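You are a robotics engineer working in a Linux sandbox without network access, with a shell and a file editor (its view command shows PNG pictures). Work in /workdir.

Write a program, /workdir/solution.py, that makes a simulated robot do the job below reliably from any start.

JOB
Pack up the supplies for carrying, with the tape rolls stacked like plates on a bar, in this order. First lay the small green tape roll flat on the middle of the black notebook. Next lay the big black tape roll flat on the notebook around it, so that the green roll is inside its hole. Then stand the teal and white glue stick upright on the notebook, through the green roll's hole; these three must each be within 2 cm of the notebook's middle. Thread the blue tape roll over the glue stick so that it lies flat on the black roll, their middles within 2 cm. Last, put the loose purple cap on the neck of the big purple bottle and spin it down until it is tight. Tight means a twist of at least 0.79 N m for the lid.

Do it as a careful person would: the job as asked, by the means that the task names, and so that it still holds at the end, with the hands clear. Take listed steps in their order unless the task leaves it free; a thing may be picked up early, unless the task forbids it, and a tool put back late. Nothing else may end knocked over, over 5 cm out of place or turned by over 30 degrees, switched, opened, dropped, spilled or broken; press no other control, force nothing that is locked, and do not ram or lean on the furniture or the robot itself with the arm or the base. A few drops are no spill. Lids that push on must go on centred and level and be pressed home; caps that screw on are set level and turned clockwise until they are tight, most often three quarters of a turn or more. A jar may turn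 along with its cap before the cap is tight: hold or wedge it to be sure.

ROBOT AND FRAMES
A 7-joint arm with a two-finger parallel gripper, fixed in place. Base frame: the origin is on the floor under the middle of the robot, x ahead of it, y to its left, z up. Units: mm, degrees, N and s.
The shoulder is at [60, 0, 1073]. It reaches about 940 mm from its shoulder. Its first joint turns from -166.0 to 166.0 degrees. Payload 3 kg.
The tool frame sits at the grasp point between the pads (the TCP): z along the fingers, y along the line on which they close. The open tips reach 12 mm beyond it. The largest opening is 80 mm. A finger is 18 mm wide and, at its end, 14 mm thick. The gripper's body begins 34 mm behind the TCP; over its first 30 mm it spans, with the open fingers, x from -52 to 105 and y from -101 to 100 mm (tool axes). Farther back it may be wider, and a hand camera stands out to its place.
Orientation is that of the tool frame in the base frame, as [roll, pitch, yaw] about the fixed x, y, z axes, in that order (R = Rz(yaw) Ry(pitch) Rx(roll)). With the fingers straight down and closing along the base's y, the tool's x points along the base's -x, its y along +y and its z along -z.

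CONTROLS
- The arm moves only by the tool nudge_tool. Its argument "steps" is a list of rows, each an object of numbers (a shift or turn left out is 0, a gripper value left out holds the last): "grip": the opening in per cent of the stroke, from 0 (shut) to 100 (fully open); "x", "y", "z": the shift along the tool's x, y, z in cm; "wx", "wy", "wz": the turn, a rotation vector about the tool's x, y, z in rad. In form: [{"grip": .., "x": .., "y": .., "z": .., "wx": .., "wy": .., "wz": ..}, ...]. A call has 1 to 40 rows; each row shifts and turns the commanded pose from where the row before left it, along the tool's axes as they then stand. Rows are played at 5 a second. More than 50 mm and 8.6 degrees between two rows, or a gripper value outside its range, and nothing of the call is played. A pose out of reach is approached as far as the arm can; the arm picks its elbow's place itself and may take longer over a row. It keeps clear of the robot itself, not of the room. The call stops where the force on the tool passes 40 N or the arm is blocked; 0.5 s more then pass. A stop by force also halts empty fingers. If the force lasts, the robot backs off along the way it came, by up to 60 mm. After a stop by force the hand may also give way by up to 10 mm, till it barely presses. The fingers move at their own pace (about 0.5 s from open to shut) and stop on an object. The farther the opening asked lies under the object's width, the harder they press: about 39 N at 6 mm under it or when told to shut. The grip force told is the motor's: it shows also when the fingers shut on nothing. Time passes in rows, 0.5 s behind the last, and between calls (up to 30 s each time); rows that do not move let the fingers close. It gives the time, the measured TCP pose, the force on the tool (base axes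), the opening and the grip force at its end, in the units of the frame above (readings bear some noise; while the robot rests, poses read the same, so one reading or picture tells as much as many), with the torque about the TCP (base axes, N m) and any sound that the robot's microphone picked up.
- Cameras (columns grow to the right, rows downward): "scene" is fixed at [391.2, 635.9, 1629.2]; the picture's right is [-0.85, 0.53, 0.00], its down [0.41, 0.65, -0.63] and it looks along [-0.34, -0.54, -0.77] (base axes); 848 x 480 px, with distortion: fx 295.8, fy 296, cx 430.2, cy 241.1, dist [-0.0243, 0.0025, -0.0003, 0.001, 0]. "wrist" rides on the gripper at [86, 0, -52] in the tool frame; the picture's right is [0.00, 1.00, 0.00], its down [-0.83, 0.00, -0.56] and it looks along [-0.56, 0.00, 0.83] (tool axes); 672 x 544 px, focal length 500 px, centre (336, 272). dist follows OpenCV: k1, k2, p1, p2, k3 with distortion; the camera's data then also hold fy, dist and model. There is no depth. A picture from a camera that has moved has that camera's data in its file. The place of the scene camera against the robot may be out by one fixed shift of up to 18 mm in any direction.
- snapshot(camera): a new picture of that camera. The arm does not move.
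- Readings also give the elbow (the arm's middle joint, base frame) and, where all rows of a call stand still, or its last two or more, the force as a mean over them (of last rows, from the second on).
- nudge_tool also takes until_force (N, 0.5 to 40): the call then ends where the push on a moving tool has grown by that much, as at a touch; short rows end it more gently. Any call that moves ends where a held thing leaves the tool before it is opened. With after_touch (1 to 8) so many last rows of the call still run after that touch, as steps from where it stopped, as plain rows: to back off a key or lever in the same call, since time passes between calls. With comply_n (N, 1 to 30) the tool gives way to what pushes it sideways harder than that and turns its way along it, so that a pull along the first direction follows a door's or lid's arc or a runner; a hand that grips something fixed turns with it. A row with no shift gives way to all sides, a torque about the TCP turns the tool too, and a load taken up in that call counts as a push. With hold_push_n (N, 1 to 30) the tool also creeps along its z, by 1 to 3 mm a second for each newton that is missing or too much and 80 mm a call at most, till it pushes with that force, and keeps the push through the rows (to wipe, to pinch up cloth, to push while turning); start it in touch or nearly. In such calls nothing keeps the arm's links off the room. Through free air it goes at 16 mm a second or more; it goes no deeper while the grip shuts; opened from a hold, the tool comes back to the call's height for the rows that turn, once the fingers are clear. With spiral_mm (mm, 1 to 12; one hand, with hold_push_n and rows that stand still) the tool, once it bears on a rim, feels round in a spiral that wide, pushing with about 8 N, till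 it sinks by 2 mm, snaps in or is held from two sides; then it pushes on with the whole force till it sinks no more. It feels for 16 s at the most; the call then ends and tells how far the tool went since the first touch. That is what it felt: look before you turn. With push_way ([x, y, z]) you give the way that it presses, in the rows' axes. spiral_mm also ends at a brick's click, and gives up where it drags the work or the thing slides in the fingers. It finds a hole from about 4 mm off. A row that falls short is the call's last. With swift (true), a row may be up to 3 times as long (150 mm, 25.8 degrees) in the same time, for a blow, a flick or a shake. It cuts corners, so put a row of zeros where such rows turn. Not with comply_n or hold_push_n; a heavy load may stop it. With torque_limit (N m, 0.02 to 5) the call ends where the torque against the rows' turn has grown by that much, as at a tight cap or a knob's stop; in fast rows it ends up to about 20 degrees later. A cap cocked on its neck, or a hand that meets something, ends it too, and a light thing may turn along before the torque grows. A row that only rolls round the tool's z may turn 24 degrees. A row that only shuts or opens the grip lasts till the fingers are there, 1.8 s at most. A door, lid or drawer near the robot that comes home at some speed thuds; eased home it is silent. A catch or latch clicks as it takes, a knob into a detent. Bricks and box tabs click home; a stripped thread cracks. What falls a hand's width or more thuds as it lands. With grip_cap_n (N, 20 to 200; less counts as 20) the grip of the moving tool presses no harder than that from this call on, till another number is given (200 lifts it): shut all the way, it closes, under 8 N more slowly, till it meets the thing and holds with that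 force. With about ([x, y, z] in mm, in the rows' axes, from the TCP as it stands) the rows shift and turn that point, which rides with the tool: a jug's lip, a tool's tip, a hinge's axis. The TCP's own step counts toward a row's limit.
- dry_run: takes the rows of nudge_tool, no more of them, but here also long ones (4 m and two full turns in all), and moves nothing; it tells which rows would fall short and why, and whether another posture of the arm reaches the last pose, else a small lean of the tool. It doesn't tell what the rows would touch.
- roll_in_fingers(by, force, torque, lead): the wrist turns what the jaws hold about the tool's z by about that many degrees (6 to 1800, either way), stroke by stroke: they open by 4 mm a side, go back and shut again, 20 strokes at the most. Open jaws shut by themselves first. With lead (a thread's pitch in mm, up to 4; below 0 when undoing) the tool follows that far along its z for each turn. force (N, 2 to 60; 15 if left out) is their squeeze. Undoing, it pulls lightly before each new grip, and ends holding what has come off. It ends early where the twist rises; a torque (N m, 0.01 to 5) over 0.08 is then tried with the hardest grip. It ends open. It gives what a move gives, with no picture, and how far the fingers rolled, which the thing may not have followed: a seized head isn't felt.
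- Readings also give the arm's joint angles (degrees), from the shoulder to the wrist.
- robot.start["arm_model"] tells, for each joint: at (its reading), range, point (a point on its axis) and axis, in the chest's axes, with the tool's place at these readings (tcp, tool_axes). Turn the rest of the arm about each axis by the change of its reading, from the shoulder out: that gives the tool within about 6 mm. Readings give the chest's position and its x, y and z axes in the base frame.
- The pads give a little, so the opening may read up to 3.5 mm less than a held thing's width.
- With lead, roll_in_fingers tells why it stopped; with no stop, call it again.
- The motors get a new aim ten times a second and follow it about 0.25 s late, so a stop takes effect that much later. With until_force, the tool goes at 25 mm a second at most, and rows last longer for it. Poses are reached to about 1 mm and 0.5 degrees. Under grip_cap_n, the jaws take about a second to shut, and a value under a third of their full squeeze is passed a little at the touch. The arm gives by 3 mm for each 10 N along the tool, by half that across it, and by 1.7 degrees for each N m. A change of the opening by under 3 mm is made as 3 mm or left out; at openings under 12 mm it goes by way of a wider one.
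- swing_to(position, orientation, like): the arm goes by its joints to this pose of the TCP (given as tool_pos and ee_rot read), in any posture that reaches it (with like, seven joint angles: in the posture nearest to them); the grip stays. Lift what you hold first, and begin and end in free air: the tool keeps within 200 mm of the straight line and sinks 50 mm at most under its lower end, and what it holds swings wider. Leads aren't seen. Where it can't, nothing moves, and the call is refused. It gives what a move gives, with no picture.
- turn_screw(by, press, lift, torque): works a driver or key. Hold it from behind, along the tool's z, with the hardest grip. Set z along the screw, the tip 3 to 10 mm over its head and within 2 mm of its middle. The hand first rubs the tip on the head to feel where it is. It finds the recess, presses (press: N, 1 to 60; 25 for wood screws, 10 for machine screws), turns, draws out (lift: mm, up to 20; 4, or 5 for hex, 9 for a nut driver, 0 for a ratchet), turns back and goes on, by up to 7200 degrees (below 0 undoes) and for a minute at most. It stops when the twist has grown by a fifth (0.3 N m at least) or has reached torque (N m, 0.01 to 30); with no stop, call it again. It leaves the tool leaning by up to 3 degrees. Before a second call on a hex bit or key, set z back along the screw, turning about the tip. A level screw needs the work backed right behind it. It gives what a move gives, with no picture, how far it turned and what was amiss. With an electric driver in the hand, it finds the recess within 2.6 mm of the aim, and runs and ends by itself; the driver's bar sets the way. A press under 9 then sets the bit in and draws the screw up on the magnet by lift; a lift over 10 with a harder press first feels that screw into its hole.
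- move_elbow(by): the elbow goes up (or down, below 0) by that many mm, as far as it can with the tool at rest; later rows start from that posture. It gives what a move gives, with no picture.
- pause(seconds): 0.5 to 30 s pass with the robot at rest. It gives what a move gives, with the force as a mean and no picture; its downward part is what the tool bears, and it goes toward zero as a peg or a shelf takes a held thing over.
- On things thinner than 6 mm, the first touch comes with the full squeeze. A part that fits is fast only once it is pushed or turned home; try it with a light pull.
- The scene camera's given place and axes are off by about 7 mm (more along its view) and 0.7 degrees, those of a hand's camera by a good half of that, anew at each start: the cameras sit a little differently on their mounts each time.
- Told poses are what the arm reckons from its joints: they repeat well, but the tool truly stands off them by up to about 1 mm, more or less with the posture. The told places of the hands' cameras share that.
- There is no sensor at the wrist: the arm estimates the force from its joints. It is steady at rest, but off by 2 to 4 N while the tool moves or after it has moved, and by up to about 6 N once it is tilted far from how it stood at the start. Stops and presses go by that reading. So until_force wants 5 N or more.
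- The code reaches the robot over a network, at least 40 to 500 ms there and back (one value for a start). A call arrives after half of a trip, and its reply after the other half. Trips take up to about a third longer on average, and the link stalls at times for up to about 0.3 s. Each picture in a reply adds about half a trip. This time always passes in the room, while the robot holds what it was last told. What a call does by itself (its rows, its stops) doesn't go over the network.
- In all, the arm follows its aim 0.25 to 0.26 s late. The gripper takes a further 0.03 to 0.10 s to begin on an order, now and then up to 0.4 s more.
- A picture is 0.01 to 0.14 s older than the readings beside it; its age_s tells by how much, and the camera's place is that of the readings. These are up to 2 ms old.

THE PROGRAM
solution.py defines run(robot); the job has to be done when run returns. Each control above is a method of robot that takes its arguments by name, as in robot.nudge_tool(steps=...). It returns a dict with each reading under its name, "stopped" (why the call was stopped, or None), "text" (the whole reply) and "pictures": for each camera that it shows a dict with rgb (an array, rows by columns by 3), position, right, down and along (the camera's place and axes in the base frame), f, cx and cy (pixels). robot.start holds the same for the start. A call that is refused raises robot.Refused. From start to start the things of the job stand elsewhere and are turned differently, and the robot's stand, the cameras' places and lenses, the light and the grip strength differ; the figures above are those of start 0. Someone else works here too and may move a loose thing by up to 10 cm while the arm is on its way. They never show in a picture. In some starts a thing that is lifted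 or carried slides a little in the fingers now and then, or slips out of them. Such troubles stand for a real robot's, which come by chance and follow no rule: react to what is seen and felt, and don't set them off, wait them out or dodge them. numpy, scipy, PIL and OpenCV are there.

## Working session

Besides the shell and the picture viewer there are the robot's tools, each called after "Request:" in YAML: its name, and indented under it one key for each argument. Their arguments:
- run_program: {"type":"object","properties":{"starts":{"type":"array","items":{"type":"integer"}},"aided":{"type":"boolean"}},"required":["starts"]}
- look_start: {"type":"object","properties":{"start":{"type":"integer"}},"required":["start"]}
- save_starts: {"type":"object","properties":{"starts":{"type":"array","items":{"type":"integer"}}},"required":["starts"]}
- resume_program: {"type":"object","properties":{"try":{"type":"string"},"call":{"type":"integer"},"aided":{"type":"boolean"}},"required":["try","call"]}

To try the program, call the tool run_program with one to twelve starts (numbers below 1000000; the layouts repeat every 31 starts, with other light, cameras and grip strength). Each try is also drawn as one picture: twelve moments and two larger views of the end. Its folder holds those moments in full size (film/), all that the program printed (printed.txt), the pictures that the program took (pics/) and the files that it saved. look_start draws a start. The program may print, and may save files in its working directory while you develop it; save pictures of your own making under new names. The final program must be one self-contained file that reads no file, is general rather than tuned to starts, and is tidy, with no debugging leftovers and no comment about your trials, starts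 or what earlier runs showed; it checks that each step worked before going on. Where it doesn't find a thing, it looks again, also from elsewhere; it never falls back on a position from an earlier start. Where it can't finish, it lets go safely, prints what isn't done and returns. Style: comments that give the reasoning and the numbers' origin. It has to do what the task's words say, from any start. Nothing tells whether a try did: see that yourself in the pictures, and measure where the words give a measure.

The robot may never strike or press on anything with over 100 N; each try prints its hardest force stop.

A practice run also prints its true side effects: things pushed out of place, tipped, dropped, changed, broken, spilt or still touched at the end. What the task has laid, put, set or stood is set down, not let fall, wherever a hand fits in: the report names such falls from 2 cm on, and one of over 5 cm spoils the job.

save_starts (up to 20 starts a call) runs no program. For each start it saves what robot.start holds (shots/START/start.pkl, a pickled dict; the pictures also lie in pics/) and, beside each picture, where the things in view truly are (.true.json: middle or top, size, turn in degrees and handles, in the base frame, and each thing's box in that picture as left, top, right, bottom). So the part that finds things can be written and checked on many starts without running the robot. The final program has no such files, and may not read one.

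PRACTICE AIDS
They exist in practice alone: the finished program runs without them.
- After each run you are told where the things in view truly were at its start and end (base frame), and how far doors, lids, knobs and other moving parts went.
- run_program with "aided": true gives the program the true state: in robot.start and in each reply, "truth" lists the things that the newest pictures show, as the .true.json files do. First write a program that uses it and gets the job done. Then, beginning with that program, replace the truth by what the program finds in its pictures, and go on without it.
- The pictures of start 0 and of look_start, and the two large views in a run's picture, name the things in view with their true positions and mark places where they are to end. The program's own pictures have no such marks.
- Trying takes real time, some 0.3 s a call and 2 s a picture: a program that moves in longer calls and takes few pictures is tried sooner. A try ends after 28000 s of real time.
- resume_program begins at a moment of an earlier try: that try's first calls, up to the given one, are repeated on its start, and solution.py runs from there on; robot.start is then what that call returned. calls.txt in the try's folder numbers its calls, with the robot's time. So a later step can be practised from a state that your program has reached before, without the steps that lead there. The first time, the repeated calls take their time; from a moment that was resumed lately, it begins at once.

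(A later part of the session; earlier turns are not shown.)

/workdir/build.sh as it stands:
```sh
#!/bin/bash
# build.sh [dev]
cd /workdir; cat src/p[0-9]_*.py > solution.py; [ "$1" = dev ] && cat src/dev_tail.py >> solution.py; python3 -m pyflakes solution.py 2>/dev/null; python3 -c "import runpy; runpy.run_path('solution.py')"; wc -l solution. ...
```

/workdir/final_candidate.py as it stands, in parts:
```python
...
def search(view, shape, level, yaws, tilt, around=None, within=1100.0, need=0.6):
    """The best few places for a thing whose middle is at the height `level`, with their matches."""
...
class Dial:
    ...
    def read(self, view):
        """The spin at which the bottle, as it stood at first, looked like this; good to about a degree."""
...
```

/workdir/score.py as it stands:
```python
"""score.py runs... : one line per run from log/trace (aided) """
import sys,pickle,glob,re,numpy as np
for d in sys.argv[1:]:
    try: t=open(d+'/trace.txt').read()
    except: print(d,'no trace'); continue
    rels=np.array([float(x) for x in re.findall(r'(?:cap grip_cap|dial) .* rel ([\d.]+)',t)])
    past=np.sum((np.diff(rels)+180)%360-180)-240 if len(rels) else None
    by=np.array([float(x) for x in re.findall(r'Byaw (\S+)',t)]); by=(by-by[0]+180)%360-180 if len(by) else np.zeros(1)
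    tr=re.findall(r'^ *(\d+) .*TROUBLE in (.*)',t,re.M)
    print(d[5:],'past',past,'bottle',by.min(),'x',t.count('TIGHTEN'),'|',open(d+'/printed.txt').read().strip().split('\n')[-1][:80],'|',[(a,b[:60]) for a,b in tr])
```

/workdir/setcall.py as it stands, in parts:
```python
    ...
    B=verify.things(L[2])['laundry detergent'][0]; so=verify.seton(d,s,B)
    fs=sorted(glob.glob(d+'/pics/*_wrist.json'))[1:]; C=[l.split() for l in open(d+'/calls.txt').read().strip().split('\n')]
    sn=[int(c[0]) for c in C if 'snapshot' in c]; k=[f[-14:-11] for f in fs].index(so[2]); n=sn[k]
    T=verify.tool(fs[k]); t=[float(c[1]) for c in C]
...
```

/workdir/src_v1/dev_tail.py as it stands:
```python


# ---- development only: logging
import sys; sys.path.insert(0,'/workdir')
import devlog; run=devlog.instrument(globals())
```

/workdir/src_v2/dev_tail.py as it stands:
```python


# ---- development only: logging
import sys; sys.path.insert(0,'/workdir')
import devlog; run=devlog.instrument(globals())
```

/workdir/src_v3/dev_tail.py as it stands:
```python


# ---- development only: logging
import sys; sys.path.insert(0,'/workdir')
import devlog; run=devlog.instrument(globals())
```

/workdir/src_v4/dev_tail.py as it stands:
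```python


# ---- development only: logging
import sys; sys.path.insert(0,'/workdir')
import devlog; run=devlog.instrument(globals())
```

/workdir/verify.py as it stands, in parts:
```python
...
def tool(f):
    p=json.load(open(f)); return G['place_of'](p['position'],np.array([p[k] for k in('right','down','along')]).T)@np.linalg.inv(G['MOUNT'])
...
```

Request:
run_program:
  starts: [112,143,174,205,236,267,106,137,168]
  aided: true

```text
start 112: the program ran to its end; ended at 518 s after 298 calls; force stops 2, the hardest at 40 N; side effects: none; picture: runs/068_start112/film.png
truly, at the start (base frame, mm): insulating tape middle [274.0, 514.0, 919.0], turned -124.0 degrees; notebook middle [571.0, 346.0, 916.0], turned 30.0 degrees; duct tape middle [855.0, 363.0, 934.0], turned -149.0 degrees; glue stick middle [430.0, 290.0, 958.0], turned -68.0 degrees; masking tape middle [750.0, 63.0, 922.0], turned -36.0 degrees; laundry detergent middle [238.0, 745.0, 1051.0], turned -34.0 degrees
truly, at the end (base frame, mm): insulating tape middle [274.0, 514.0, 919.0], turned -124.0 degrees; notebook middle [571.0, 346.0, 916.0], turned 30.0 degrees; duct tape middle [855.0, 363.0, 934.0], turned -149.0 degrees; glue stick middle [430.0, 290.0, 958.0], turned -68.0 degrees; masking tape middle [750.0, 63.0, 922.0], turned -36.0 degrees; laundry detergent middle [238.0, 748.0, 1051.0], turned -35.0 degrees
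truly, parts that move: tool drawer slides from 0 (shut) to 420 (open) mm: 0 at the start, 0 to 0 on the way, 0 at the end; tape drawer slides from 0 (shut) to 420 (open) mm: 0 at the start, 0 to 0 on the way, 0 at the end
Done.

start 143: the program ran to its end; ended at 478 s after 266 calls; force stops 1, the hardest at 40 N; side effects: none; picture: runs/068_start143/film.png
truly, at the start (base frame, mm): insulating tape middle [274.0, 514.0, 919.0], turned -124.0 degrees; notebook middle [571.0, 346.0, 916.0], turned 30.0 degrees; duct tape middle [855.0, 363.0, 934.0], turned -149.0 degrees; glue stick middle [430.0, 290.0, 958.0], turned -68.0 degrees; masking tape middle [750.0, 63.0, 922.0], turned -36.0 degrees; laundry detergent middle [238.0, 745.0, 1051.0], turned -34.0 degrees
truly, at the end (base frame, mm): insulating tape middle [274.0, 514.0, 919.0], turned -124.0 degrees; notebook middle [571.0, 346.0, 916.0], turned 30.0 degrees; duct tape middle [855.0, 363.0, 934.0], turned -149.0 degrees; glue stick middle [430.0, 290.0, 958.0], turned -68.0 degrees; masking tape middle [750.0, 63.0, 922.0], turned -36.0 degrees; laundry detergent middle [240.0, 747.0, 1051.0], turned -35.0 degrees
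truly, parts that move: tool drawer slides from 0 (shut) to 420 (open) mm: 0 at the start, 0 to 0 on the way, 0 at the end; tape drawer slides from 0 (shut) to 420 (open) mm: 0 at the start, 0 to 0 on the way, 0 at the end
Done.

start 174: the program ran to its end; ended at 496 s after 286 calls; force stops 2, the hardest at 40 N; side effects: none; picture: runs/068_start174/film.png
truly, at the start (base frame, mm): insulating tape middle [274.0, 514.0, 919.0], turned -124.0 degrees; notebook middle [571.0, 346.0, 916.0], turned 30.0 degrees; duct tape middle [855.0, 363.0, 934.0], turned -149.0 degrees; glue stick middle [430.0, 290.0, 958.0], turned -68.0 degrees; masking tape middle [750.0, 63.0, 922.0], turned -36.0 degrees; laundry detergent middle [238.0, 745.0, 1051.0], turned -34.0 degrees; lid middle [212.0, 608.0, 930.0], turned 45.0 degrees
truly, at the end (base frame, mm): insulating tape middle [274.0, 514.0, 919.0], turned -124.0 degrees; notebook middle [571.0, 346.0, 916.0], turned 30.0 degrees; duct tape middle [855.0, 363.0, 934.0], turned -149.0 degrees; glue stick middle [430.0, 290.0, 958.0], turned -68.0 degrees; masking tape middle [750.0, 63.0, 922.0], turned -36.0 degrees; laundry detergent middle [237.0, 746.0, 1051.0], turned -35.0 degrees
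truly, parts that move: tool drawer slides from 0 (shut) to 420 (open) mm: 0 at the start, 0 to 0 on the way, 0 at the end; tape drawer slides from 0 (shut) to 420 (open) mm: 0 at the start, 0 to 0 on the way, 0 at the end
Done.

start 205: the program ran to its end; ended at 481 s after 359 calls; force stops 3, the hardest at 40 N; side effects: none; picture: runs/068_start205/film.png
truly, at the start (base frame, mm): insulating tape middle [274.0, 514.0, 919.0], turned -124.0 degrees; notebook middle [571.0, 346.0, 916.0], turned 30.0 degrees; duct tape middle [855.0, 363.0, 934.0], turned -149.0 degrees; glue stick middle [430.0, 290.0, 958.0], turned -68.0 degrees; masking tape middle [750.0, 63.0, 922.0], turned -36.0 degrees; laundry detergent middle [238.0, 745.0, 1051.0], turned -34.0 degrees
truly, at the end (base frame, mm): insulating tape middle [274.0, 514.0, 919.0], turned -124.0 degrees; notebook middle [571.0, 346.0, 916.0], turned 30.0 degrees; duct tape middle [855.0, 363.0, 934.0], turned -149.0 degrees; glue stick middle [430.0, 290.0, 958.0], turned -68.0 degrees; masking tape middle [750.0, 63.0, 922.0], turned -36.0 degrees; laundry detergent middle [237.0, 745.0, 1051.0], turned -36.0 degrees
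truly, parts that move: tool drawer slides from 0 (shut) to 420 (open) mm: 0 at the start, 0 to 0 on the way, 0 at the end
Trouble: the cap is not tight yet
Done.

start 236: the program ran to its end; ended at 621 s after 377 calls; force stops 3, the hardest at 40 N; side effects: none; picture: runs/068_start236/film.png
truly, at the start (base frame, mm): insulating tape middle [274.0, 514.0, 919.0], turned -124.0 degrees; notebook middle [571.0, 346.0, 916.0], turned 29.0 degrees; duct tape middle [855.0, 363.0, 934.0], turned -149.0 degrees; glue stick middle [430.0, 290.0, 958.0], turned -68.0 degrees; masking tape middle [750.0, 63.0, 922.0], turned -36.0 degrees; laundry detergent middle [238.0, 745.0, 1051.0], turned -34.0 degrees
truly, at the end (base frame, mm): insulating tape middle [274.0, 514.0, 919.0], turned -124.0 degrees; notebook middle [571.0, 346.0, 916.0], turned 29.0 degrees; duct tape middle [855.0, 363.0, 934.0], turned -149.0 degrees; glue stick middle [430.0, 290.0, 958.0], turned -68.0 degrees; masking tape middle [750.0, 63.0, 922.0], turned -36.0 degrees; laundry detergent middle [237.0, 745.0, 1051.0], turned -36.0 degrees
truly, parts that move: tool drawer slides from 0 (shut) to 420 (open) mm: 0 at the start, 0 to 0 on the way, 0 at the end
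Trouble: the cap is not tight yet
Done.

start 267: the program ran to its end; ended at 1088 s after 580 calls; force stops 3, the hardest at 40 N; side effects: none; picture: runs/068_start267/film.png
truly, at the start (base frame, mm): insulating tape middle [274.0, 514.0, 919.0], turned -124.0 degrees; notebook middle [571.0, 346.0, 916.0], turned 30.0 degrees; duct tape middle [855.0, 363.0, 934.0], turned -149.0 degrees; glue stick middle [430.0, 290.0, 958.0], turned -68.0 degrees; masking tape middle [750.0, 63.0, 922.0], turned -36.0 degrees; laundry detergent middle [238.0, 745.0, 1051.0], turned -34.0 degrees
truly, at the end (base frame, mm): insulating tape middle [274.0, 514.0, 919.0], turned -124.0 degrees; notebook middle [571.0, 346.0, 916.0], turned 30.0 degrees; duct tape middle [855.0, 363.0, 934.0], turned -149.0 degrees; glue stick middle [430.0, 290.0, 958.0], turned -68.0 degrees; masking tape middle [750.0, 63.0, 922.0], turned -36.0 degrees; laundry detergent middle [239.0, 749.0, 1051.0], turned -38.0 degrees
truly, parts that move: tool drawer slides from 0 (shut) to 420 (open) mm: 0 at the start, 0 to 0 on the way, 0 at the end
Trouble: the cap is not tight yet
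Trouble: the cap is not tight yet
Done.

start 106: the program ran to its end; ended at 423 s after 263 calls; force stops 1, the hardest at 40 N; side effects: none; picture: runs/068_start106/film.png
truly, at the start (base frame, mm): insulating tape middle [228.0, 512.0, 919.0], turned 19.0 degrees; notebook middle [465.0, 397.0, 916.0], turned 76.0 degrees; duct tape middle [735.0, 254.0, 934.0], turned -137.0 degrees; glue stick middle [571.0, 223.0, 958.0], turned 42.0 degrees; masking tape middle [792.0, 25.0, 922.0], turned -20.0 degrees; laundry detergent middle [320.0, 687.0, 1051.0], turned 126.0 degrees
truly, at the end (base frame, mm): insulating tape middle [228.0, 512.0, 919.0], turned 19.0 degrees; notebook middle [465.0, 397.0, 916.0], turned 76.0 degrees; duct tape middle [735.0, 254.0, 934.0], turned -137.0 degrees; glue stick middle [571.0, 223.0, 958.0], turned 42.0 degrees; masking tape middle [792.0, 25.0, 922.0], turned -20.0 degrees; laundry detergent middle [321.0, 685.0, 1051.0], turned 126.0 degrees; lid middle [321.0, 685.0, 1177.0], turned 157.0 degrees
truly, parts that move: tool drawer slides from 0 (shut) to 420 (open) mm: 0 at the start, 0 to 0 on the way, 0 at the end
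Done.

start 137: the program ran to its end; ended at 452 s after 250 calls; force stops 1, the hardest at 40 N; side effects: none; picture: runs/068_start137/film.png
truly, at the start (base frame, mm): insulating tape middle [228.0, 512.0, 919.0], turned 19.0 degrees; notebook middle [465.0, 397.0, 916.0], turned 76.0 degrees; duct tape middle [735.0, 254.0, 934.0], turned -137.0 degrees; glue stick middle [571.0, 223.0, 958.0], turned 42.0 degrees; masking tape middle [792.0, 25.0, 922.0], turned -20.0 degrees; laundry detergent middle [320.0, 687.0, 1051.0], turned 126.0 degrees
truly, at the end (base frame, mm): insulating tape middle [228.0, 512.0, 919.0], turned 19.0 degrees; notebook middle [465.0, 397.0, 916.0], turned 76.0 degrees; duct tape middle [735.0, 254.0, 934.0], turned -137.0 degrees; glue stick middle [571.0, 223.0, 958.0], turned 42.0 degrees; masking tape middle [792.0, 25.0, 922.0], turned -20.0 degrees; laundry detergent middle [317.0, 683.0, 1051.0], turned 126.0 degrees; lid middle [317.0, 683.0, 1177.0], turned 169.0 degrees
truly, parts that move: tool drawer slides from 0 (shut) to 420 (open) mm: 0 at the start, 0 to 0 on the way, 0 at the end; tape drawer slides from 0 (shut) to 420 (open) mm: 0 at the start, 0 to 0 on the way, 0 at the end
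Done.

start 168: the program ran to its end; ended at 427 s after 245 calls; force stops 0; side effects: none; picture: runs/068_start168/film.png
truly, at the start (base frame, mm): insulating tape middle [228.0, 512.0, 919.0], turned 19.0 degrees; notebook middle [465.0, 397.0, 916.0], turned 76.0 degrees; duct tape middle [735.0, 254.0, 934.0], turned -137.0 degrees; glue stick middle [571.0, 223.0, 958.0], turned 41.0 degrees; masking tape middle [792.0, 25.0, 922.0], turned -20.0 degrees; laundry detergent middle [320.0, 687.0, 1051.0], turned 126.0 degrees
truly, at the end (base frame, mm): insulating tape middle [228.0, 512.0, 919.0], turned 19.0 degrees; notebook middle [465.0, 397.0, 916.0], turned 76.0 degrees; duct tape middle [735.0, 254.0, 934.0], turned -137.0 degrees; glue stick middle [571.0, 223.0, 958.0], turned 41.0 degrees; masking tape middle [792.0, 25.0, 922.0], turned -20.0 degrees; laundry detergent middle [318.0, 684.0, 1051.0], turned 125.0 degrees; lid middle [318.0, 684.0, 1177.0], turned 169.0 degrees
truly, parts that move: tool drawer slides from 0 (shut) to 420 (open) mm: 0 at the start, 0 to 0 on the way, 0 at the end
Done.
```

```bash
cd /workdir; : > mode.txt; cp final_candidate.py solution.py; python3 score.py runs/068_*
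```

```text
068_start106 past 21.0 bottle -18.0 x 5 | Done. | []
068_start112 past 21.0 bottle -26.0 x 6 | Done. | []
068_start137 past 20.0 bottle -24.0 x 4 | Done. | []
068_start143 past 17.0 bottle -23.0 x 5 | Done. | []
068_start168 past 21.0 bottle -24.0 x 4 | Done. | []
068_start174 past 21.0 bottle -22.0 x 6 | Done. | []
068_start205 past 19.0 bottle -28.0 x 7 | Done. | [('231', 'screw_down the cap is not tight yet')]
068_start236 past 20.0 bottle -29.0 x 8 | Done. | [('225', 'screw_down the cap is not tight yet')]
068_start267 past 22.0 bottle -29.0 x 15 | Done. | [('225', 'screw_down the cap is not tight yet'), ('447', 'screw_down the cap is not tight yet')]
```

```bash
cd /workdir; cat > tt.py <<'E'
import sys,re,numpy as np
for d in sys.argv[1:]:
    L=open(d+'/trace.txt').read().split('\n'); rel0=None; tot=0; out=[]; cur=None
    for l in L:
        m=re.search(r'(?:cap grip_cap|dial) .* rel ([\d.]+)',l)
        if m:
            r=float(m.group(1))
            if rel0 is not None: tot+=(r-rel0+180)%360-180
            rel0=r
        if 'TIGHTEN' in l: cur=[]
        if 'SCREW_DOWN' in l: out.append('||')
        m=re.search(r'dial (\S+) spin (\S+) Fz (\S+)',l)
        if m and cur is not None: cur.append((float(m.group(1)),tot-240,float(m.group(3))))
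        m=re.search(r'twist (\S+) (\w+)',l)
        if m:
            out.append('%d>%d[%+.1f %s%s F%.0f]'%(cur[0][1],cur[-1][1],cur[0][0]-cur[-1][0],m.group(1),'' if m.group(2)=='True' else '!',cur[0][2])); cur=None
    print(d[5:],' '.join(out))
E
python3 tt.py runs/068_* runs/059_*; grep -m3 "cap grip_cap" runs/068_start143/trace.txt runs/068_start106/trace.txt
```

```text
068_start106 || 13>16[+1.8 0.73! F31] 16>19[+2.8 0.86 F29] 18>19[-0.5 0.84 F31] 18>21[+1.8 0.92 F31] 20>21[+1.8 1.00 F30]
068_start112 || 13>13[+0.5 0.67! F31] 15>15[-0.5 0.65! F27] 15>12[-0.5 0.63 F28] 13>10[-3.2 0.48 F29] 12>18[+7.5 0.97 F27] 19>21[+2.5 1.09 F31]
068_start137 || 13>17[+6.0 0.93 F33] 18>18[+2.2 1.03 F31] 18>19[+2.0 1.12 F2] 20>20[+1.2 1.18 F32]
068_start143 || 12>15[+3.0 0.79! F31] 15>17[+1.0 0.84 F29] 17>17[+5.8 1.10 F29] 17>17[-2.2 1.00 F32] 17>17[+2.2 1.10 F31]
068_start168 || 14>19[+5.8 0.92 F30] 18>19[+3.0 1.05 F30] 20>20[+1.0 1.10 F30] 21>21[+0.8 1.13 F31]
068_start174 || 11>16[+4.2 0.85! F30] 16>17[+0.5 0.87! F29] 18>17[+2.8 1.00 F24] 17>18[-2.8 0.87 F28] 19>19[+2.2 0.97 F28] 20>21[+1.8 1.05 F32]
068_start205 || 15>15[+0.8 0.69! F33] 16>15[-0.5 0.66! F29] 16>16[+1.0 0.71! F26] || 16>14[+1.0 0.76 F25] 15>18[+1.0 0.80 F25] 18>19[+5.8 1.07 F30] 19>19[-2.5 0.95 F29]
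068_start236 || 17>18[+2.8 0.78! F31] 18>17[-1.5 0.71! F28] 17>17[+0.8 0.74! F26] || 18>15[-0.5 0.72 F23] 15>17[-0.5 0.70 F25] 18>20[+5.5 0.95 F27] 19>20[-3.5 0.79 F27] 20>20[+4.5 1.00 F29]
068_start267 || 15>17[+3.2 0.80! F31] 18>19[-0.5 0.78! F30] 19>18[+1.0 0.82! F28] || 18>19[+2.2 0.93 F23] 20>19[-2.0 0.84 F25] 18>17[+1.5 0.90 F26] 17>13[-5.8 0.64 F28] 15>13[-0.2 0.63 F32] 15>16[-1.2 0.58 F30] 16>15[+0.2 0.66 F32] 16>15[-3.0 0.53 F29] || 16>15[+2.5 0.77 F33] 16>20[+0.5 0.79 F29] 21>21[+4.5 1.00 F34] 21>22[-0.8 0.96 F29]
059_start64 || 15>17[+3.8 0.84 F33] 18>19[+2.8 0.96 F31] 19>20[+0.5 0.99 F35] 19>20[+1.5 1.06 F35]
059_start65 || 15>19[+2.5 0.78 F30] 19>20[+1.0 0.83 F32] 19>21[+0.8 0.86 F32] 20>21[+0.2 0.87 F33] 21>21[+2.8 1.00 F32]
059_start68 || 15>16[+0.8 0.70! F33] 16>16[+0.0 0.70! F31] 16>16[+0.0 0.70! F1] 17>17[+0.0 0.70! F2] 17>17[-0.2 0.69! F1] 17>17[+0.0 0.69! F3] 18>18[-0.5 0.66! F32] 18>17[+0.2 0.68! F1] || 18>18[+2.0 0.77! F1] 18>18[-0.8 0.73! F-1] 18>21[+2.5 0.85 F2] 21>22[+0.5 0.87 F33] 22>22[+2.0 0.96 F31] 23>23[-0.2 0.95 F32]
059_start71 || 15>17[+1.8 0.75! F33] 17>21[+4.8 0.96 F34] 21>22[+1.0 1.01 F35] 21>23[+2.2 1.11 F30] 24>24[-0.5 1.09 F29]
059_start72 || 15>16[+1.0 0.71! F30] 16>20[+5.0 0.94 F31] 19>20[+1.2 1.00 F32] 21>21[+2.2 1.10 F33] 21>22[-0.8 1.07 F1]
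059_start74 || 15>19[+4.8 0.88 F33] 20>21[+2.5 1.00 F30] 22>22[+1.2 1.06 F32] 22>22[-0.2 1.04 F33]
059_start76 || 15>19[+6.2 0.95 F1] 19>20[+2.0 1.04 F32] 20>22[+2.5 1.16 F32] 22>23[+2.5 1.27 F33]
059_start77 || 16>16[-0.2 0.65! F31] 17>19[+2.5 0.78 F30] 19>20[+1.0 0.83 F35] 19>20[+1.0 0.87 F-1] 20>21[-1.0 0.83 F33] 21>21[+1.2 0.88 F31] 22>22[+0.0 0.88 F33] 21>21[+0.8 0.92 F33]
059_start78 || 13>18[+5.5 0.92 F35] 18>19[+3.2 1.07 F33] 19>21[+2.0 1.16 F33] 20>21[+1.0 1.21 F32]
059_start79 || 14>19[+4.5 0.87 F31] 19>20[+0.2 0.88 F33] 20>21[+2.5 1.00 F33] 21>22[-0.2 0.99 F32]
059_start80 || 16>17[+1.0 0.71! F33] 17>16[-0.2 0.70! F32] 17>16[+0.0 0.70! F32] 16>19[+2.8 0.83 F30] 19>20[+0.5 0.85 F32] 20>20[+1.0 0.90 F2] 20>21[+0.2 0.91 F30] 21>21[+1.0 0.95 F32]
059_start86 || 15>16[-0.2 0.65! F34] 17>18[+1.5 0.73! F2] 18>21[+1.5 0.80 F2] 21>23[+1.8 0.88 F31] 22>23[+1.8 0.96 F33] 23>23[+0.0 0.96 F32]
runs/068_start143/trace.txt:  63  109.2   cap grip_cap [ 237.7  746.1 1168.7   14.    -0.1  -12. ] F [-2.4, 0.8, 12.8] Tz 0.07 w 57.4 B [238.0, 746.0] -34.0 0 lid 1179.0 0 rel 270.0 
runs/068_start143/trace.txt:  71  120.9   cap grip_cap [ 238.   745.6 1168.7   14.2    0.   -12. ] F [-2.6, -0.9, 10.7] Tz 0.02 w 57.4 B [238.0, 746.0] -34.0 0 lid 1179.0 0 rel 299.0 
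runs/068_start143/trace.txt:  80  133.6   cap grip_cap [ 238.2  745.2 1168.1   14.     0.   -12.1] F [-2.1, 0.9, 10.7] Tz 0.07 w 57.4 B [238.0, 746.0] -34.0 0 lid 1179.0 0 rel 328.0 
runs/068_start106/trace.txt:  62   91.8   cap grip_cap [ 320.8  687.5 1166.1   14.1    0.1   -3.9] F [-2.9, 1.2, 9.1] Tz -0.1 w 56.2 B [321.0, 687.0] 125.0 0 lid 1179.0 0 rel 68.0 
runs/068_start106/trace.txt:  71  102.9   cap grip_cap [ 320.9  687.  1166.    13.9   -0.2   -4.1] F [-3.0, 0.0, 10.4] Tz -0.05 w 56.6 B [321.0, 687.0] 125.0 0 lid 1179.0 0 rel 97.0 
runs/068_start106/trace.txt:  80  114.2   cap grip_cap [ 320.6  687.2 1165.6   14.1   -0.2   -4.1] F [-2.4, 3.1, 13.1] Tz -0.15 w 57.0 B [320.0, 686.0] 125.0 0 lid 1179.0 0 rel 124.0 
```

```bash
cd /workdir; ./build.sh; cmp solution.py runs/063_start322/solution.py && echo "same as batch 063"; wc -c mode.txt
```

```text
1386 solution.py
same as batch 063
0 mode.txt
```

Request:
run_program:
  starts: [334,335,336,337,338,339,340,341,342,344,349,350]

```text
start 334: the program ran to its end; ended at 551 s after 381 calls; force stops 1, the hardest at 40 N; side effects: none; picture: runs/069_start334/film.png
truly, at the start (base frame, mm): insulating tape middle [513.0, 42.0, 919.0], turned -87.0 degrees; notebook middle [670.0, -118.0, 916.0], turned -2.0 degrees; duct tape middle [705.0, -330.0, 934.0], turned -87.0 degrees; glue stick middle [523.0, -150.0, 958.0], turned -79.0 degrees; masking tape middle [558.0, -449.0, 922.0], turned 177.0 degrees; laundry detergent middle [690.0, 130.0, 1051.0], turned 0.0 degrees; lid middle [580.0, 280.0, 930.0], turned 0.0 degrees
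truly, at the end (base frame, mm): insulating tape middle [674.0, -115.0, 932.0], turned -100.0 degrees; notebook middle [670.0, -118.0, 916.0], turned -2.0 degrees; duct tape middle [674.0, -113.0, 947.0], turned -51.0 degrees; glue stick middle [677.0, -115.0, 971.0], turned -66.0 degrees; masking tape middle [677.0, -123.0, 983.0], turned -161.0 degrees; laundry detergent middle [691.0, 132.0, 1051.0], turned 0.0 degrees; lid middle [691.0, 132.0, 1177.0], turned 85.0 degrees
truly, parts that move: kettle switch turns from 0 (shut) to 14 (open) degrees: 0 at the start, 0 to 0 on the way, 0 at the end; tape drawer slides from 0 (shut) to 420 (open) mm: 0 at the start, 0 to 0 on the way, 0 at the end
Trouble: the black tape roll does not go down to its place
Done.

start 335: the program ran to its end; ended at 511 s after 329 calls; force stops 0; side effects: none; picture: runs/069_start335/film.png
truly, at the start (base frame, mm): insulating tape middle [457.0, 297.0, 919.0], turned 167.0 degrees; notebook middle [540.0, 448.0, 916.0], turned 47.0 degrees; duct tape middle [778.0, 356.0, 934.0], turned 130.0 degrees; glue stick middle [546.0, 229.0, 958.0], turned -161.0 degrees; masking tape middle [669.0, 81.0, 922.0], turned 25.0 degrees; laundry detergent middle [315.0, 665.0, 1051.0], turned 125.0 degrees
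truly, at the end (base frame, mm): insulating tape middle [540.0, 449.0, 932.0], turned 179.0 degrees; notebook middle [540.0, 448.0, 916.0], turned 47.0 degrees; duct tape middle [540.0, 448.0, 947.0], turned 155.0 degrees; glue stick middle [540.0, 450.0, 971.0], turned -113.0 degrees; masking tape middle [546.0, 443.0, 983.0], turned 62.0 degrees; laundry detergent middle [316.0, 665.0, 1051.0], turned 124.0 degrees; lid middle [316.0, 665.0, 1177.0], turned 180.0 degrees
truly, parts that move: kettle switch turns from 0 (shut) to 14 (open) degrees: 0 at the start, 0 to 0 on the way, 0 at the end; kettle lid turns from 0 (shut) to 82 (open) degrees: -0 at the start, -0 to -0 on the way, -0 at the end
Done.

start 336: the program ran to its end; ended at 165 s after 126 calls; force stops 0; side effects: none; picture: runs/069_start336/film.png
truly, at the start (base frame, mm): insulating tape middle [400.0, 466.0, 919.0], turned 50.0 degrees; notebook middle [443.0, 320.0, 916.0], turned -45.0 degrees; duct tape middle [656.0, 259.0, 934.0], turned 42.0 degrees; glue stick middle [594.0, 136.0, 958.0], turned -80.0 degrees; masking tape middle [778.0, 90.0, 922.0], turned -33.0 degrees; laundry detergent middle [269.0, 502.0, 1051.0], turned -149.0 degrees
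truly, at the end (base frame, mm): insulating tape middle [424.0, 285.0, 932.0], turned -19.0 degrees; notebook middle [443.0, 320.0, 916.0], turned -45.0 degrees; duct tape middle [656.0, 259.0, 934.0], turned 42.0 degrees; glue stick middle [594.0, 136.0, 958.0], turned -80.0 degrees; masking tape middle [778.0, 90.0, 922.0], turned -33.0 degrees; laundry detergent middle [269.0, 502.0, 1051.0], turned -149.0 degrees; pencil middle [622.0, 452.0, 914.0], turned 127.0 degrees; tape measure middle [481.0, 608.0, 943.0], turned 115.0 degrees; lid middle [177.0, 573.0, 930.0], turned 45.0 degrees; door key middle [369.0, 697.0, 911.0], turned 75.0 degrees
Trouble: the green tape roll is not properly in the hand
Trouble: there is no room for the hand
Trouble: there is no room for the hand
Trouble: there is no room for the hand
Trouble: there is no room for the hand
Trouble: there is no room for the hand
Not done: the green tape roll is not in its place; the black tape roll is not in its place; the glue stick is not in its place; the blue tape roll is not in its place; the cap is not screwed on tight

start 337: the program ran to its end; ended at 620 s after 402 calls; force stops 1, the hardest at 40 N; side effects: none; picture: runs/069_start337/film.png
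truly, at the start (base frame, mm): insulating tape middle [382.0, 433.0, 919.0], turned -30.0 degrees; notebook middle [587.0, 366.0, 916.0], turned -45.0 degrees; duct tape middle [810.0, 241.0, 934.0], turned -146.0 degrees; glue stick middle [683.0, 223.0, 958.0], turned -168.0 degrees; masking tape middle [744.0, 78.0, 922.0], turned 154.0 degrees; laundry detergent middle [483.0, 571.0, 1051.0], turned 142.0 degrees
truly, at the end (base frame, mm): insulating tape middle [590.0, 364.0, 932.0], turned -36.0 degrees; notebook middle [587.0, 366.0, 916.0], turned -45.0 degrees; duct tape middle [592.0, 365.0, 947.0], turned -103.0 degrees; glue stick middle [591.0, 364.0, 971.0], turned -137.0 degrees; masking tape middle [582.0, 370.0, 983.0], turned -154.0 degrees; laundry detergent middle [484.0, 571.0, 1051.0], turned 141.0 degrees; lid middle [484.0, 571.0, 1177.0], turned 144.0 degrees
truly, parts that move: tool drawer slides from 0 (shut) to 420 (open) mm: 0 at the start, 0 to 0 on the way, 0 at the end; kettle switch turns from 0 (shut) to 14 (open) degrees: 0 at the start, 0 to 0 on the way, 0 at the end; tape drawer slides from 0 (shut) to 420 (open) mm: 0 at the start, 0 to 0 on the way, 0 at the end
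Trouble: the glue stick slid in the fingers
Done.

start 338: the program ran to its end; ended at 545 s after 355 calls; force stops 0; side effects: none; picture: runs/069_start338/film.png
truly, at the start (base frame, mm): insulating tape middle [221.0, 446.0, 919.0], turned 58.0 degrees; notebook middle [455.0, 307.0, 916.0], turned 122.0 degrees; duct tape middle [752.0, 275.0, 934.0], turned 120.0 degrees; glue stick middle [593.0, 153.0, 958.0], turned 172.0 degrees; masking tape middle [839.0, 66.0, 922.0], turned -149.0 degrees; laundry detergent middle [361.0, 544.0, 1051.0], turned 45.0 degrees
truly, at the end (base frame, mm): insulating tape middle [532.0, 268.0, 932.0], turned 40.0 degrees; notebook middle [535.0, 267.0, 916.0], turned 125.0 degrees; duct tape middle [533.0, 266.0, 947.0], turned 111.0 degrees; glue stick middle [532.0, 269.0, 971.0], turned -140.0 degrees; masking tape middle [525.0, 274.0, 983.0], turned -123.0 degrees; laundry detergent middle [355.0, 544.0, 1051.0], turned 48.0 degrees; lid middle [355.0, 544.0, 1177.0], turned 135.0 degrees
truly, parts that move: tool drawer slides from 0 (shut) to 420 (open) mm: 0 at the start, 0 to 0 on the way, 0 at the end; kettle switch turns from 0 (shut) to 14 (open) degrees: 0 at the start, 0 to 0 on the way, 0 at the end; kettle lid turns from 0 (shut) to 82 (open) degrees: -0 at the start, -0 to -0 on the way, -0 at the end; tape drawer slides from 0 (shut) to 420 (open) mm: 0 at the start, 0 to 0 on the way, 0 at the end
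Trouble: stopped in row 6: the held thing left the tool; the commanded pose is now the measured one
Trouble: stopped in row 4: the held thing left the tool; the commanded pose is now the measured one
Done.

start 339: the program ran to its end; ended at 626 s after 401 calls; force stops 0; side effects: none; picture: runs/069_start339/film.png
truly, at the start (base frame, mm): insulating tape middle [338.0, 335.0, 919.0], turned 61.0 degrees; notebook middle [497.0, 296.0, 916.0], turned 130.0 degrees; duct tape middle [823.0, 325.0, 934.0], turned -28.0 degrees; glue stick middle [599.0, 129.0, 958.0], turned 167.0 degrees; masking tape middle [759.0, -7.0, 922.0], turned 177.0 degrees; laundry detergent middle [417.0, 461.0, 1051.0], turned -125.0 degrees
truly, at the end (base frame, mm): insulating tape middle [497.0, 296.0, 932.0], turned 36.0 degrees; notebook middle [497.0, 296.0, 916.0], turned 130.0 degrees; duct tape middle [496.0, 296.0, 947.0], turned 9.0 degrees; glue stick middle [497.0, 296.0, 971.0], turned -145.0 degrees; masking tape middle [504.0, 287.0, 983.0], turned -148.0 degrees; laundry detergent middle [418.0, 461.0, 1051.0], turned -125.0 degrees; lid middle [418.0, 461.0, 1177.0], turned 130.0 degrees
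truly, parts that move: kettle lid turns from 0 (shut) to 82 (open) degrees: -0 at the start, -0 to -0 on the way, -0 at the end; kettle switch turns from 0 (shut) to 14 (open) degrees: 0 at the start, 0 to 0 on the way, 0 at the end; tool drawer slides from 0 (shut) to 420 (open) mm: 0 at the start, 0 to 0 on the way, 0 at the end; tape drawer slides from 0 (shut) to 420 (open) mm: 0 at the start, 0 to 0 on the way, 0 at the end
Done.

start 340: the program ran to its end; ended at 626 s after 411 calls; force stops 2, the hardest at 40 N; side effects: none; picture: runs/069_start340/film.png
truly, at the start (base frame, mm): insulating tape middle [209.0, 532.0, 919.0], turned 67.0 degrees; notebook middle [453.0, 417.0, 916.0], turned 80.0 degrees; duct tape middle [740.0, 369.0, 934.0], turned -31.0 degrees; glue stick middle [525.0, 216.0, 958.0], turned 21.0 degrees; masking tape middle [774.0, 163.0, 922.0], turned -161.0 degrees; laundry detergent middle [361.0, 615.0, 1051.0], turned 45.0 degrees
truly, at the end (base frame, mm): insulating tape middle [453.0, 420.0, 932.0], turned 50.0 degrees; notebook middle [453.0, 417.0, 916.0], turned 80.0 degrees; duct tape middle [454.0, 421.0, 947.0], turned -7.0 degrees; glue stick middle [455.0, 422.0, 971.0], turned 60.0 degrees; masking tape middle [446.0, 425.0, 983.0], turned -111.0 degrees; laundry detergent middle [362.0, 618.0, 1051.0], turned 45.0 degrees; lid middle [362.0, 618.0, 1177.0], turned 130.0 degrees
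truly, parts that move: tool drawer slides from 0 (shut) to 420 (open) mm: 0 at the start, 0 to 0 on the way, 0 at the end; kettle switch turns from 0 (shut) to 14 (open) degrees: 0 at the start, 0 to 0 on the way, 0 at the end; kettle lid turns from 0 (shut) to 82 (open) degrees: -0 at the start, -0 to -0 on the way, -0 at the end; tape drawer slides from 0 (shut) to 420 (open) mm: 0 at the start, 0 to 0 on the way, 0 at the end
Trouble: stopped in row 3: the held thing left the tool; the commanded pose is now the measured one
Trouble: stopped in row 4: the held thing left the tool; the commanded pose is now the measured one
Done.

start 341: the program ran to its end; ended at 682 s after 418 calls; force stops 0; side effects: none; picture: runs/069_start341/film.png
truly, at the start (base frame, mm): insulating tape middle [561.0, 507.0, 919.0], turned 52.0 degrees; notebook middle [494.0, 353.0, 916.0], turned 45.0 degrees; duct tape middle [720.0, 127.0, 934.0], turned -78.0 degrees; glue stick middle [837.0, 267.0, 958.0], turned 46.0 degrees; masking tape middle [889.0, 30.0, 922.0], turned -123.0 degrees; laundry detergent middle [342.0, 543.0, 1051.0], turned -14.0 degrees
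truly, at the end (base frame, mm): insulating tape middle [497.0, 354.0, 932.0], turned 4.0 degrees; notebook middle [494.0, 353.0, 916.0], turned 45.0 degrees; duct tape middle [497.0, 352.0, 947.0], turned -66.0 degrees; glue stick middle [497.0, 355.0, 971.0], turned 70.0 degrees; masking tape middle [487.0, 357.0, 983.0], turned -75.0 degrees; laundry detergent middle [342.0, 543.0, 1051.0], turned -13.0 degrees; lid middle [342.0, 543.0, 1177.0], turned -134.0 degrees
truly, parts that move: kettle switch turns from 0 (shut) to 14 (open) degrees: 0 at the start, 0 to 0 on the way, 0 at the end; kettle lid turns from 0 (shut) to 82 (open) degrees: -0 at the start, -0 to -0 on the way, -0 at the end; tool drawer slides from 0 (shut) to 420 (open) mm: 0 at the start, 0 to 0 on the way, 0 at the end; tape drawer slides from 0 (shut) to 420 (open) mm: 0 at the start, 0 to 0 on the way, 0 at the end
Done.

start 342: the program ran to its end; ended at 567 s after 372 calls; force stops 1, the hardest at 40 N; side effects: none; picture: runs/069_start342/film.png
truly, at the start (base frame, mm): insulating tape middle [168.0, 478.0, 919.0], turned -134.0 degrees; notebook middle [463.0, 357.0, 916.0], turned 149.0 degrees; duct tape middle [769.0, 321.0, 934.0], turned 165.0 degrees; glue stick middle [526.0, 195.0, 958.0], turned -96.0 degrees; masking tape middle [817.0, 30.0, 922.0], turned -175.0 degrees; laundry detergent middle [349.0, 572.0, 1051.0], turned -51.0 degrees
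truly, at the end (base frame, mm): insulating tape middle [460.0, 359.0, 932.0], turned -157.0 degrees; notebook middle [463.0, 357.0, 916.0], turned 149.0 degrees; duct tape middle [461.0, 359.0, 947.0], turned -172.0 degrees; glue stick middle [462.0, 361.0, 971.0], turned -64.0 degrees; masking tape middle [454.0, 364.0, 983.0], turned -125.0 degrees; laundry detergent middle [350.0, 571.0, 1051.0], turned -52.0 degrees; lid middle [350.0, 571.0, 1177.0], turned 154.0 degrees
truly, parts that move: tool drawer slides from 0 (shut) to 420 (open) mm: 0 at the start, 0 to 0 on the way, 0 at the end; kettle lid turns from 0 (shut) to 82 (open) degrees: -0 at the start, -0 to -0 on the way, -0 at the end; kettle switch turns from 0 (shut) to 14 (open) degrees: 0 at the start, 0 to 0 on the way, 0 at the end; tape drawer slides from 0 (shut) to 420 (open) mm: 0 at the start, 0 to 0 on the way, 0 at the end
Trouble: the glue stick slid in the fingers
Done.

start 344: the program ran to its end; ended at 1831 s after 1029 calls; force stops 2, the hardest at 40 N; side effects: none; picture: runs/069_start344/film.png
truly, at the start (base frame, mm): insulating tape middle [209.0, 462.0, 919.0], turned 56.0 degrees; notebook middle [400.0, 374.0, 916.0], turned 23.0 degrees; duct tape middle [700.0, 345.0, 934.0], turned -47.0 degrees; glue stick middle [726.0, 211.0, 958.0], turned -64.0 degrees; masking tape middle [609.0, 100.0, 922.0], turned -122.0 degrees; laundry detergent middle [294.0, 627.0, 1051.0], turned -27.0 degrees
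truly, at the end (base frame, mm): insulating tape middle [402.0, 375.0, 932.0], turned 31.0 degrees; notebook middle [400.0, 374.0, 916.0], turned 23.0 degrees; duct tape middle [400.0, 376.0, 947.0], turned -25.0 degrees; glue stick middle [400.0, 377.0, 971.0], turned -29.0 degrees; masking tape middle [391.0, 379.0, 983.0], turned -90.0 degrees; laundry detergent middle [309.0, 620.0, 1051.0], turned -26.0 degrees; lid middle [309.0, 620.0, 1177.0], turned 154.0 degrees
truly, parts that move: tool drawer slides from 0 (shut) to 420 (open) mm: 0 at the start, 0 to 0 on the way, 0 at the end; kettle switch turns from 0 (shut) to 14 (open) degrees: 0 at the start, 0 to 0 on the way, 0 at the end; kettle lid turns from 0 (shut) to 82 (open) degrees: -0 at the start, -0 to -0 on the way, -0 at the end
Trouble: the cap is not tight yet
Trouble: the cap is not tight yet
Trouble: the cap is not tight yet
Trouble: the cap is not on the bottle
Trouble: not found: the bottle
Trouble: not found: the bottle
Trouble: not found: the bottle
Trouble: not found: the bottle
Trouble: not found: the bottle
Not done: the cap is not screwed on tight

start 349: the program ran to its end; ended at 524 s after 340 calls; force stops 0; side effects: none; picture: runs/069_start349/film.png
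truly, at the start (base frame, mm): insulating tape middle [218.0, 359.0, 919.0], turned 140.0 degrees; notebook middle [427.0, 294.0, 916.0], turned -31.0 degrees; duct tape middle [776.0, 321.0, 934.0], turned -102.0 degrees; glue stick middle [537.0, 118.0, 958.0], turned -64.0 degrees; masking tape middle [661.0, -29.0, 922.0], turned 136.0 degrees; laundry detergent middle [187.0, 677.0, 1051.0], turned -51.0 degrees
truly, at the end (base frame, mm): insulating tape middle [428.0, 293.0, 932.0], turned 128.0 degrees; notebook middle [427.0, 294.0, 916.0], turned -31.0 degrees; duct tape middle [426.0, 294.0, 947.0], turned -78.0 degrees; glue stick middle [428.0, 293.0, 971.0], turned -40.0 degrees; masking tape middle [417.0, 294.0, 983.0], turned -179.0 degrees; laundry detergent middle [190.0, 675.0, 1051.0], turned -52.0 degrees; lid middle [190.0, 675.0, 1177.0], turned 152.0 degrees
truly, parts that move: tool drawer slides from 0 (shut) to 420 (open) mm: 0 at the start, 0 to 0 on the way, 0 at the end; tape drawer slides from 0 (shut) to 420 (open) mm: 0 at the start, 0 to 0 on the way, 0 at the end
Done.

start 350: the program ran to its end; ended at 480 s after 324 calls; force stops 1, the hardest at 40 N; side effects: none; picture: runs/069_start350/film.png
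truly, at the start (base frame, mm): insulating tape middle [101.0, 459.0, 919.0], turned -78.0 degrees; notebook middle [313.0, 421.0, 916.0], turned -151.0 degrees; duct tape middle [684.0, 389.0, 934.0], turned 46.0 degrees; glue stick middle [213.0, 312.0, 958.0], turned 14.0 degrees; masking tape middle [549.0, 1.0, 922.0], turned -178.0 degrees; laundry detergent middle [184.0, 580.0, 1051.0], turned 45.0 degrees
truly, at the end (base frame, mm): insulating tape middle [310.0, 419.0, 932.0], turned -65.0 degrees; notebook middle [313.0, 421.0, 916.0], turned -151.0 degrees; duct tape middle [308.0, 419.0, 947.0], turned 81.0 degrees; glue stick middle [308.0, 419.0, 971.0], turned 3.0 degrees; masking tape middle [299.0, 419.0, 983.0], turned -104.0 degrees; laundry detergent middle [182.0, 579.0, 1051.0], turned 46.0 degrees; lid middle [182.0, 579.0, 1177.0], turned 143.0 degrees
truly, parts that move: kettle lid turns from 0 (shut) to 82 (open) degrees: -0 at the start, -0 to -0 on the way, -0 at the end; tool drawer slides from 0 (shut) to 420 (open) mm: 0 at the start, 0 to 0 on the way, 0 at the end; tape drawer slides from 0 (shut) to 420 (open) mm: 0 at the start, 0 to 0 on the way, 0 at the end
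Done.
```

```bash
cd /workdir; cat > mp.py <<'E'
"""mp.py run first last [step] : montage of the wrist pictures first..last (by order), with tool poses"""
import glob,sys,numpy as np,cv2,verify
d=sys.argv[1]; fs=sorted(glob.glob(d+'/pics/*_wrist.json'),key=lambda f:int(f.split('/')[-1].split('_')[0]))[1:]
sn=[l.split() for l in open(d+'/calls.txt') if 'snapshot' in l]
idx=list(range(len(fs)))[int(sys.argv[2]):int(sys.argv[3]):int(sys.argv[4]) if len(sys.argv)>4 else 1]
ims=[]
for i in idx:
    T=verify.tool(fs[i]); q=verify.G['pose_of'](T[:3,3],T[:3,:3]); print(i,fs[i].split('/')[-1],'call',sn[i][0],sn[i][1],np.round(q,1))
    im=cv2.resize(cv2.imread(fs[i].replace('.json','.png')),(448,363),interpolation=cv2.INTER_AREA); cv2.putText(im,'%d c%s'%(i,sn[i][0]),(5,20),0,0.7,(0,255,255),2); ims.append(im)
while len(ims)%4: ims.append(ims[0]*0)
cv2.imwrite('tmp.png',np.vstack([np.hstack(ims[k:k+4]) for k in range(0,len(ims),4)]))
E
python3 mp.py runs/069_start336 12 40; tail -100 runs/069_start336/calls.txt | tr '\n' ';'
```

```text
12 035_wrist.json call 29 47.6 [ 3.9910e+02  4.6780e+02  1.0363e+03  6.6000e+01  1.0000e-01 -1.9700e+01]
13 038_wrist.json call 31 49.2 [ 3.995e+02  4.661e+02  9.581e+02  6.620e+01  1.000e-01 -1.970e+01]
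14 044_wrist.json call 36 54.9 [ 3.991e+02  4.655e+02  9.565e+02  6.620e+01  1.000e-01 -1.970e+01]
15 046_wrist.json call 38 58.2 [ 4.2400e+02  2.8480e+02  1.0657e+03  2.2100e+01  1.0000e-01 -1.9500e+01]
16 051_wrist.json call 42 62.8 [ 3.4590e+02  2.2530e+02  1.1397e+03 -0.0000e+00  0.0000e+00 -1.0000e-01]
17 056_wrist.json call 46 67.5 [ 4.2200e+02  2.8420e+02  1.0341e+03 -3.8000e+01 -2.0000e-01  2.0000e-01]
18 058_wrist.json call 48 68.9 [ 4.221e+02  2.836e+02  9.683e+02 -3.790e+01 -2.000e-01  2.000e-01]
19 064_wrist.json call 53 74.5 [ 4.227e+02  2.833e+02  9.679e+02 -3.790e+01 -2.000e-01  1.000e-01]
20 071_wrist.json call 59 83.6 [ 3.4400e+02  2.2190e+02  1.1512e+03 -1.0000e-01 -1.0000e-01 -3.0000e-01]
21 076_wrist.json call 63 88.5 [ 4.2270e+02  2.8410e+02  1.0343e+03 -3.7900e+01  0.0000e+00  3.0000e-01]
22 078_wrist.json call 65 89.9 [ 4.224e+02  2.840e+02  9.683e+02 -3.780e+01  0.000e+00  3.000e-01]
23 084_wrist.json call 70 95.5 [ 4.221e+02  2.835e+02  9.672e+02 -3.830e+01  0.000e+00  3.000e-01]
24 092_wrist.json call 76 104.5 [ 3.4380e+02  2.2170e+02  1.1516e+03  4.0000e-01 -4.0000e-01 -1.0000e-01]
25 097_wrist.json call 80 109.6 [ 4.2210e+02  2.8420e+02  1.0333e+03 -3.8000e+01 -2.0000e-01  2.0000e-01]
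26 099_wrist.json call 82 111.0 [ 4.226e+02  2.837e+02  9.675e+02 -3.790e+01 -2.000e-01  2.000e-01]
27 105_wrist.json call 87 116.7 [ 4.233e+02  2.830e+02  9.670e+02 -3.780e+01 -2.000e-01  2.000e-01]
28 112_wrist.json call 93 125.5 [ 3.4260e+02  2.2070e+02  1.1518e+03  4.0000e-01 -2.0000e-01 -4.0000e-01]
29 117_wrist.json call 97 130.3 [ 4.2240e+02  2.8520e+02  1.0344e+03 -3.8100e+01  3.0000e-01 -2.0000e-01]
30 119_wrist.json call 99 131.7 [ 4.224e+02  2.845e+02  9.681e+02 -3.800e+01 -1.000e-01 -4.000e-01]
31 125_wrist.json call 104 137.4 [ 4.231e+02  2.844e+02  9.675e+02 -3.800e+01 -1.000e-01 -4.000e-01]
32 132_wrist.json call 110 146.5 [ 3.4550e+02  2.2280e+02  1.1518e+03  2.0000e-01  2.0000e-01 -0.0000e+00]
33 136_wrist.json call 114 151.0 [ 423.2  284.5 1033.2  -37.8    0.     0. ]
34 138_wrist.json call 116 152.4 [423.3 284.9 967.4 -37.8   0.    0. ]
35 144_wrist.json call 121 158.1 [422.8 284.8 966.6 -37.8   0.    0. ]
26 42.7 s nudge_tool;27 46.8 s nudge_tool;28 47.6 s nudge_tool;29 47.6 s snapshot;30 49.1 s nudge_tool;31 49.2 s snapshot;32 50.2 s nudge_tool;33 52.2 s nudge_tool;34 53.7 s nudge_tool;35 54.9 s nudge_tool;36 54.9 s snapshot;37 58.2 s nudge_tool;38 58.2 s snapshot;39 59.1 s nudge_tool;40 60.7 s nudge_tool;41 62.7 s nudge_tool;42 62.8 s snapshot;43 64.5 s nudge_tool;44 66.6 s nudge_tool;45 67.4 s nudge_tool;46 67.5 s snapshot;47 68.8 s nudge_tool;48 68.9 s snapshot;49 69.8 s nudge_tool;50 71.8 s nudge_tool;51 73.2 s nudge_tool;52 74.5 s nudge_tool;53 74.5 s snapshot;54 75.6 s nudge_tool;55 78.9 s nudge_tool;56 79.9 s nudge_tool;57 81.3 s nudge_tool;58 83.5 s nudge_tool;59 83.6 s snapshot;60 85.5 s nudge_tool;61 87.6 s nudge_tool;62 88.4 s nudge_tool;63 88.5 s snapshot;64 89.8 s nudge_tool;65 89.9 s snapshot;66 90.8 s nudge_tool;67 92.8 s nudge_tool;68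 94.3 s nudge_tool;69 95.5 s nudge_tool;70 95.5 s snapshot;71 96.6 s nudge_tool;72 99.9 s nudge_tool;73 100.9 s nudge_tool;74 102.3 s nudge_tool;75 104.5 s nudge_tool;76 104.5 s snapshot;77 106.6 s nudge_tool;78 108.7 s nudge_tool;79 109.5 s nudge_tool;80 109.6 s snapshot;81 110.9 s nudge_tool;82 111.0 s snapshot;83 111.9 s nudge_tool;84 113.9 s nudge_tool;85 115.4 s nudge_tool;86 116.6 s nudge_tool;87 116.7 s snapshot;88 117.7 s nudge_tool;89 121.0 s nudge_tool;90 121.8 s nudge_tool;91 123.2 s nudge_tool;92 125.4 s nudge_tool;93 125.5 s snapshot;94 127.3 s nudge_tool;95 129.5 s nudge_tool;96 130.2 s nudge_tool;97 130.3 s snapshot;98 131.6 s nudge_tool;99 131.7 s snapshot;100 132.6 s nudge_tool;101 134.6 s nudge_tool;102 136.1 s nudge_tool;103 137.3 s nudge_tool;104 137.4 s snapshot;105 138.5 s nudge_tool;106 141.8 s nudge_tool;107 142.8 s nudge_tool;108 144.2 s nudge_tool;109 146.4 s nudge_tool;110 146.5 s snapshot;111 148.0 s nudge_tool;112 150.1 s nudge_tool;113 150.9 s nudge_tool;114 151.0 s snapshot;115 152.3 s nudge_tool;116 152.4 s snapshot;117 153.3 s nudge_tool;118 155.3 s nudge_tool;119 156.8 s nudge_tool;120 158.0 s nudge_tool;121 158.1 s snapshot;122 159.2 s nudge_tool;123 162.5 s nudge_tool;124 163.5 s nudge_tool;125 164.9 s nudge_tool;
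```

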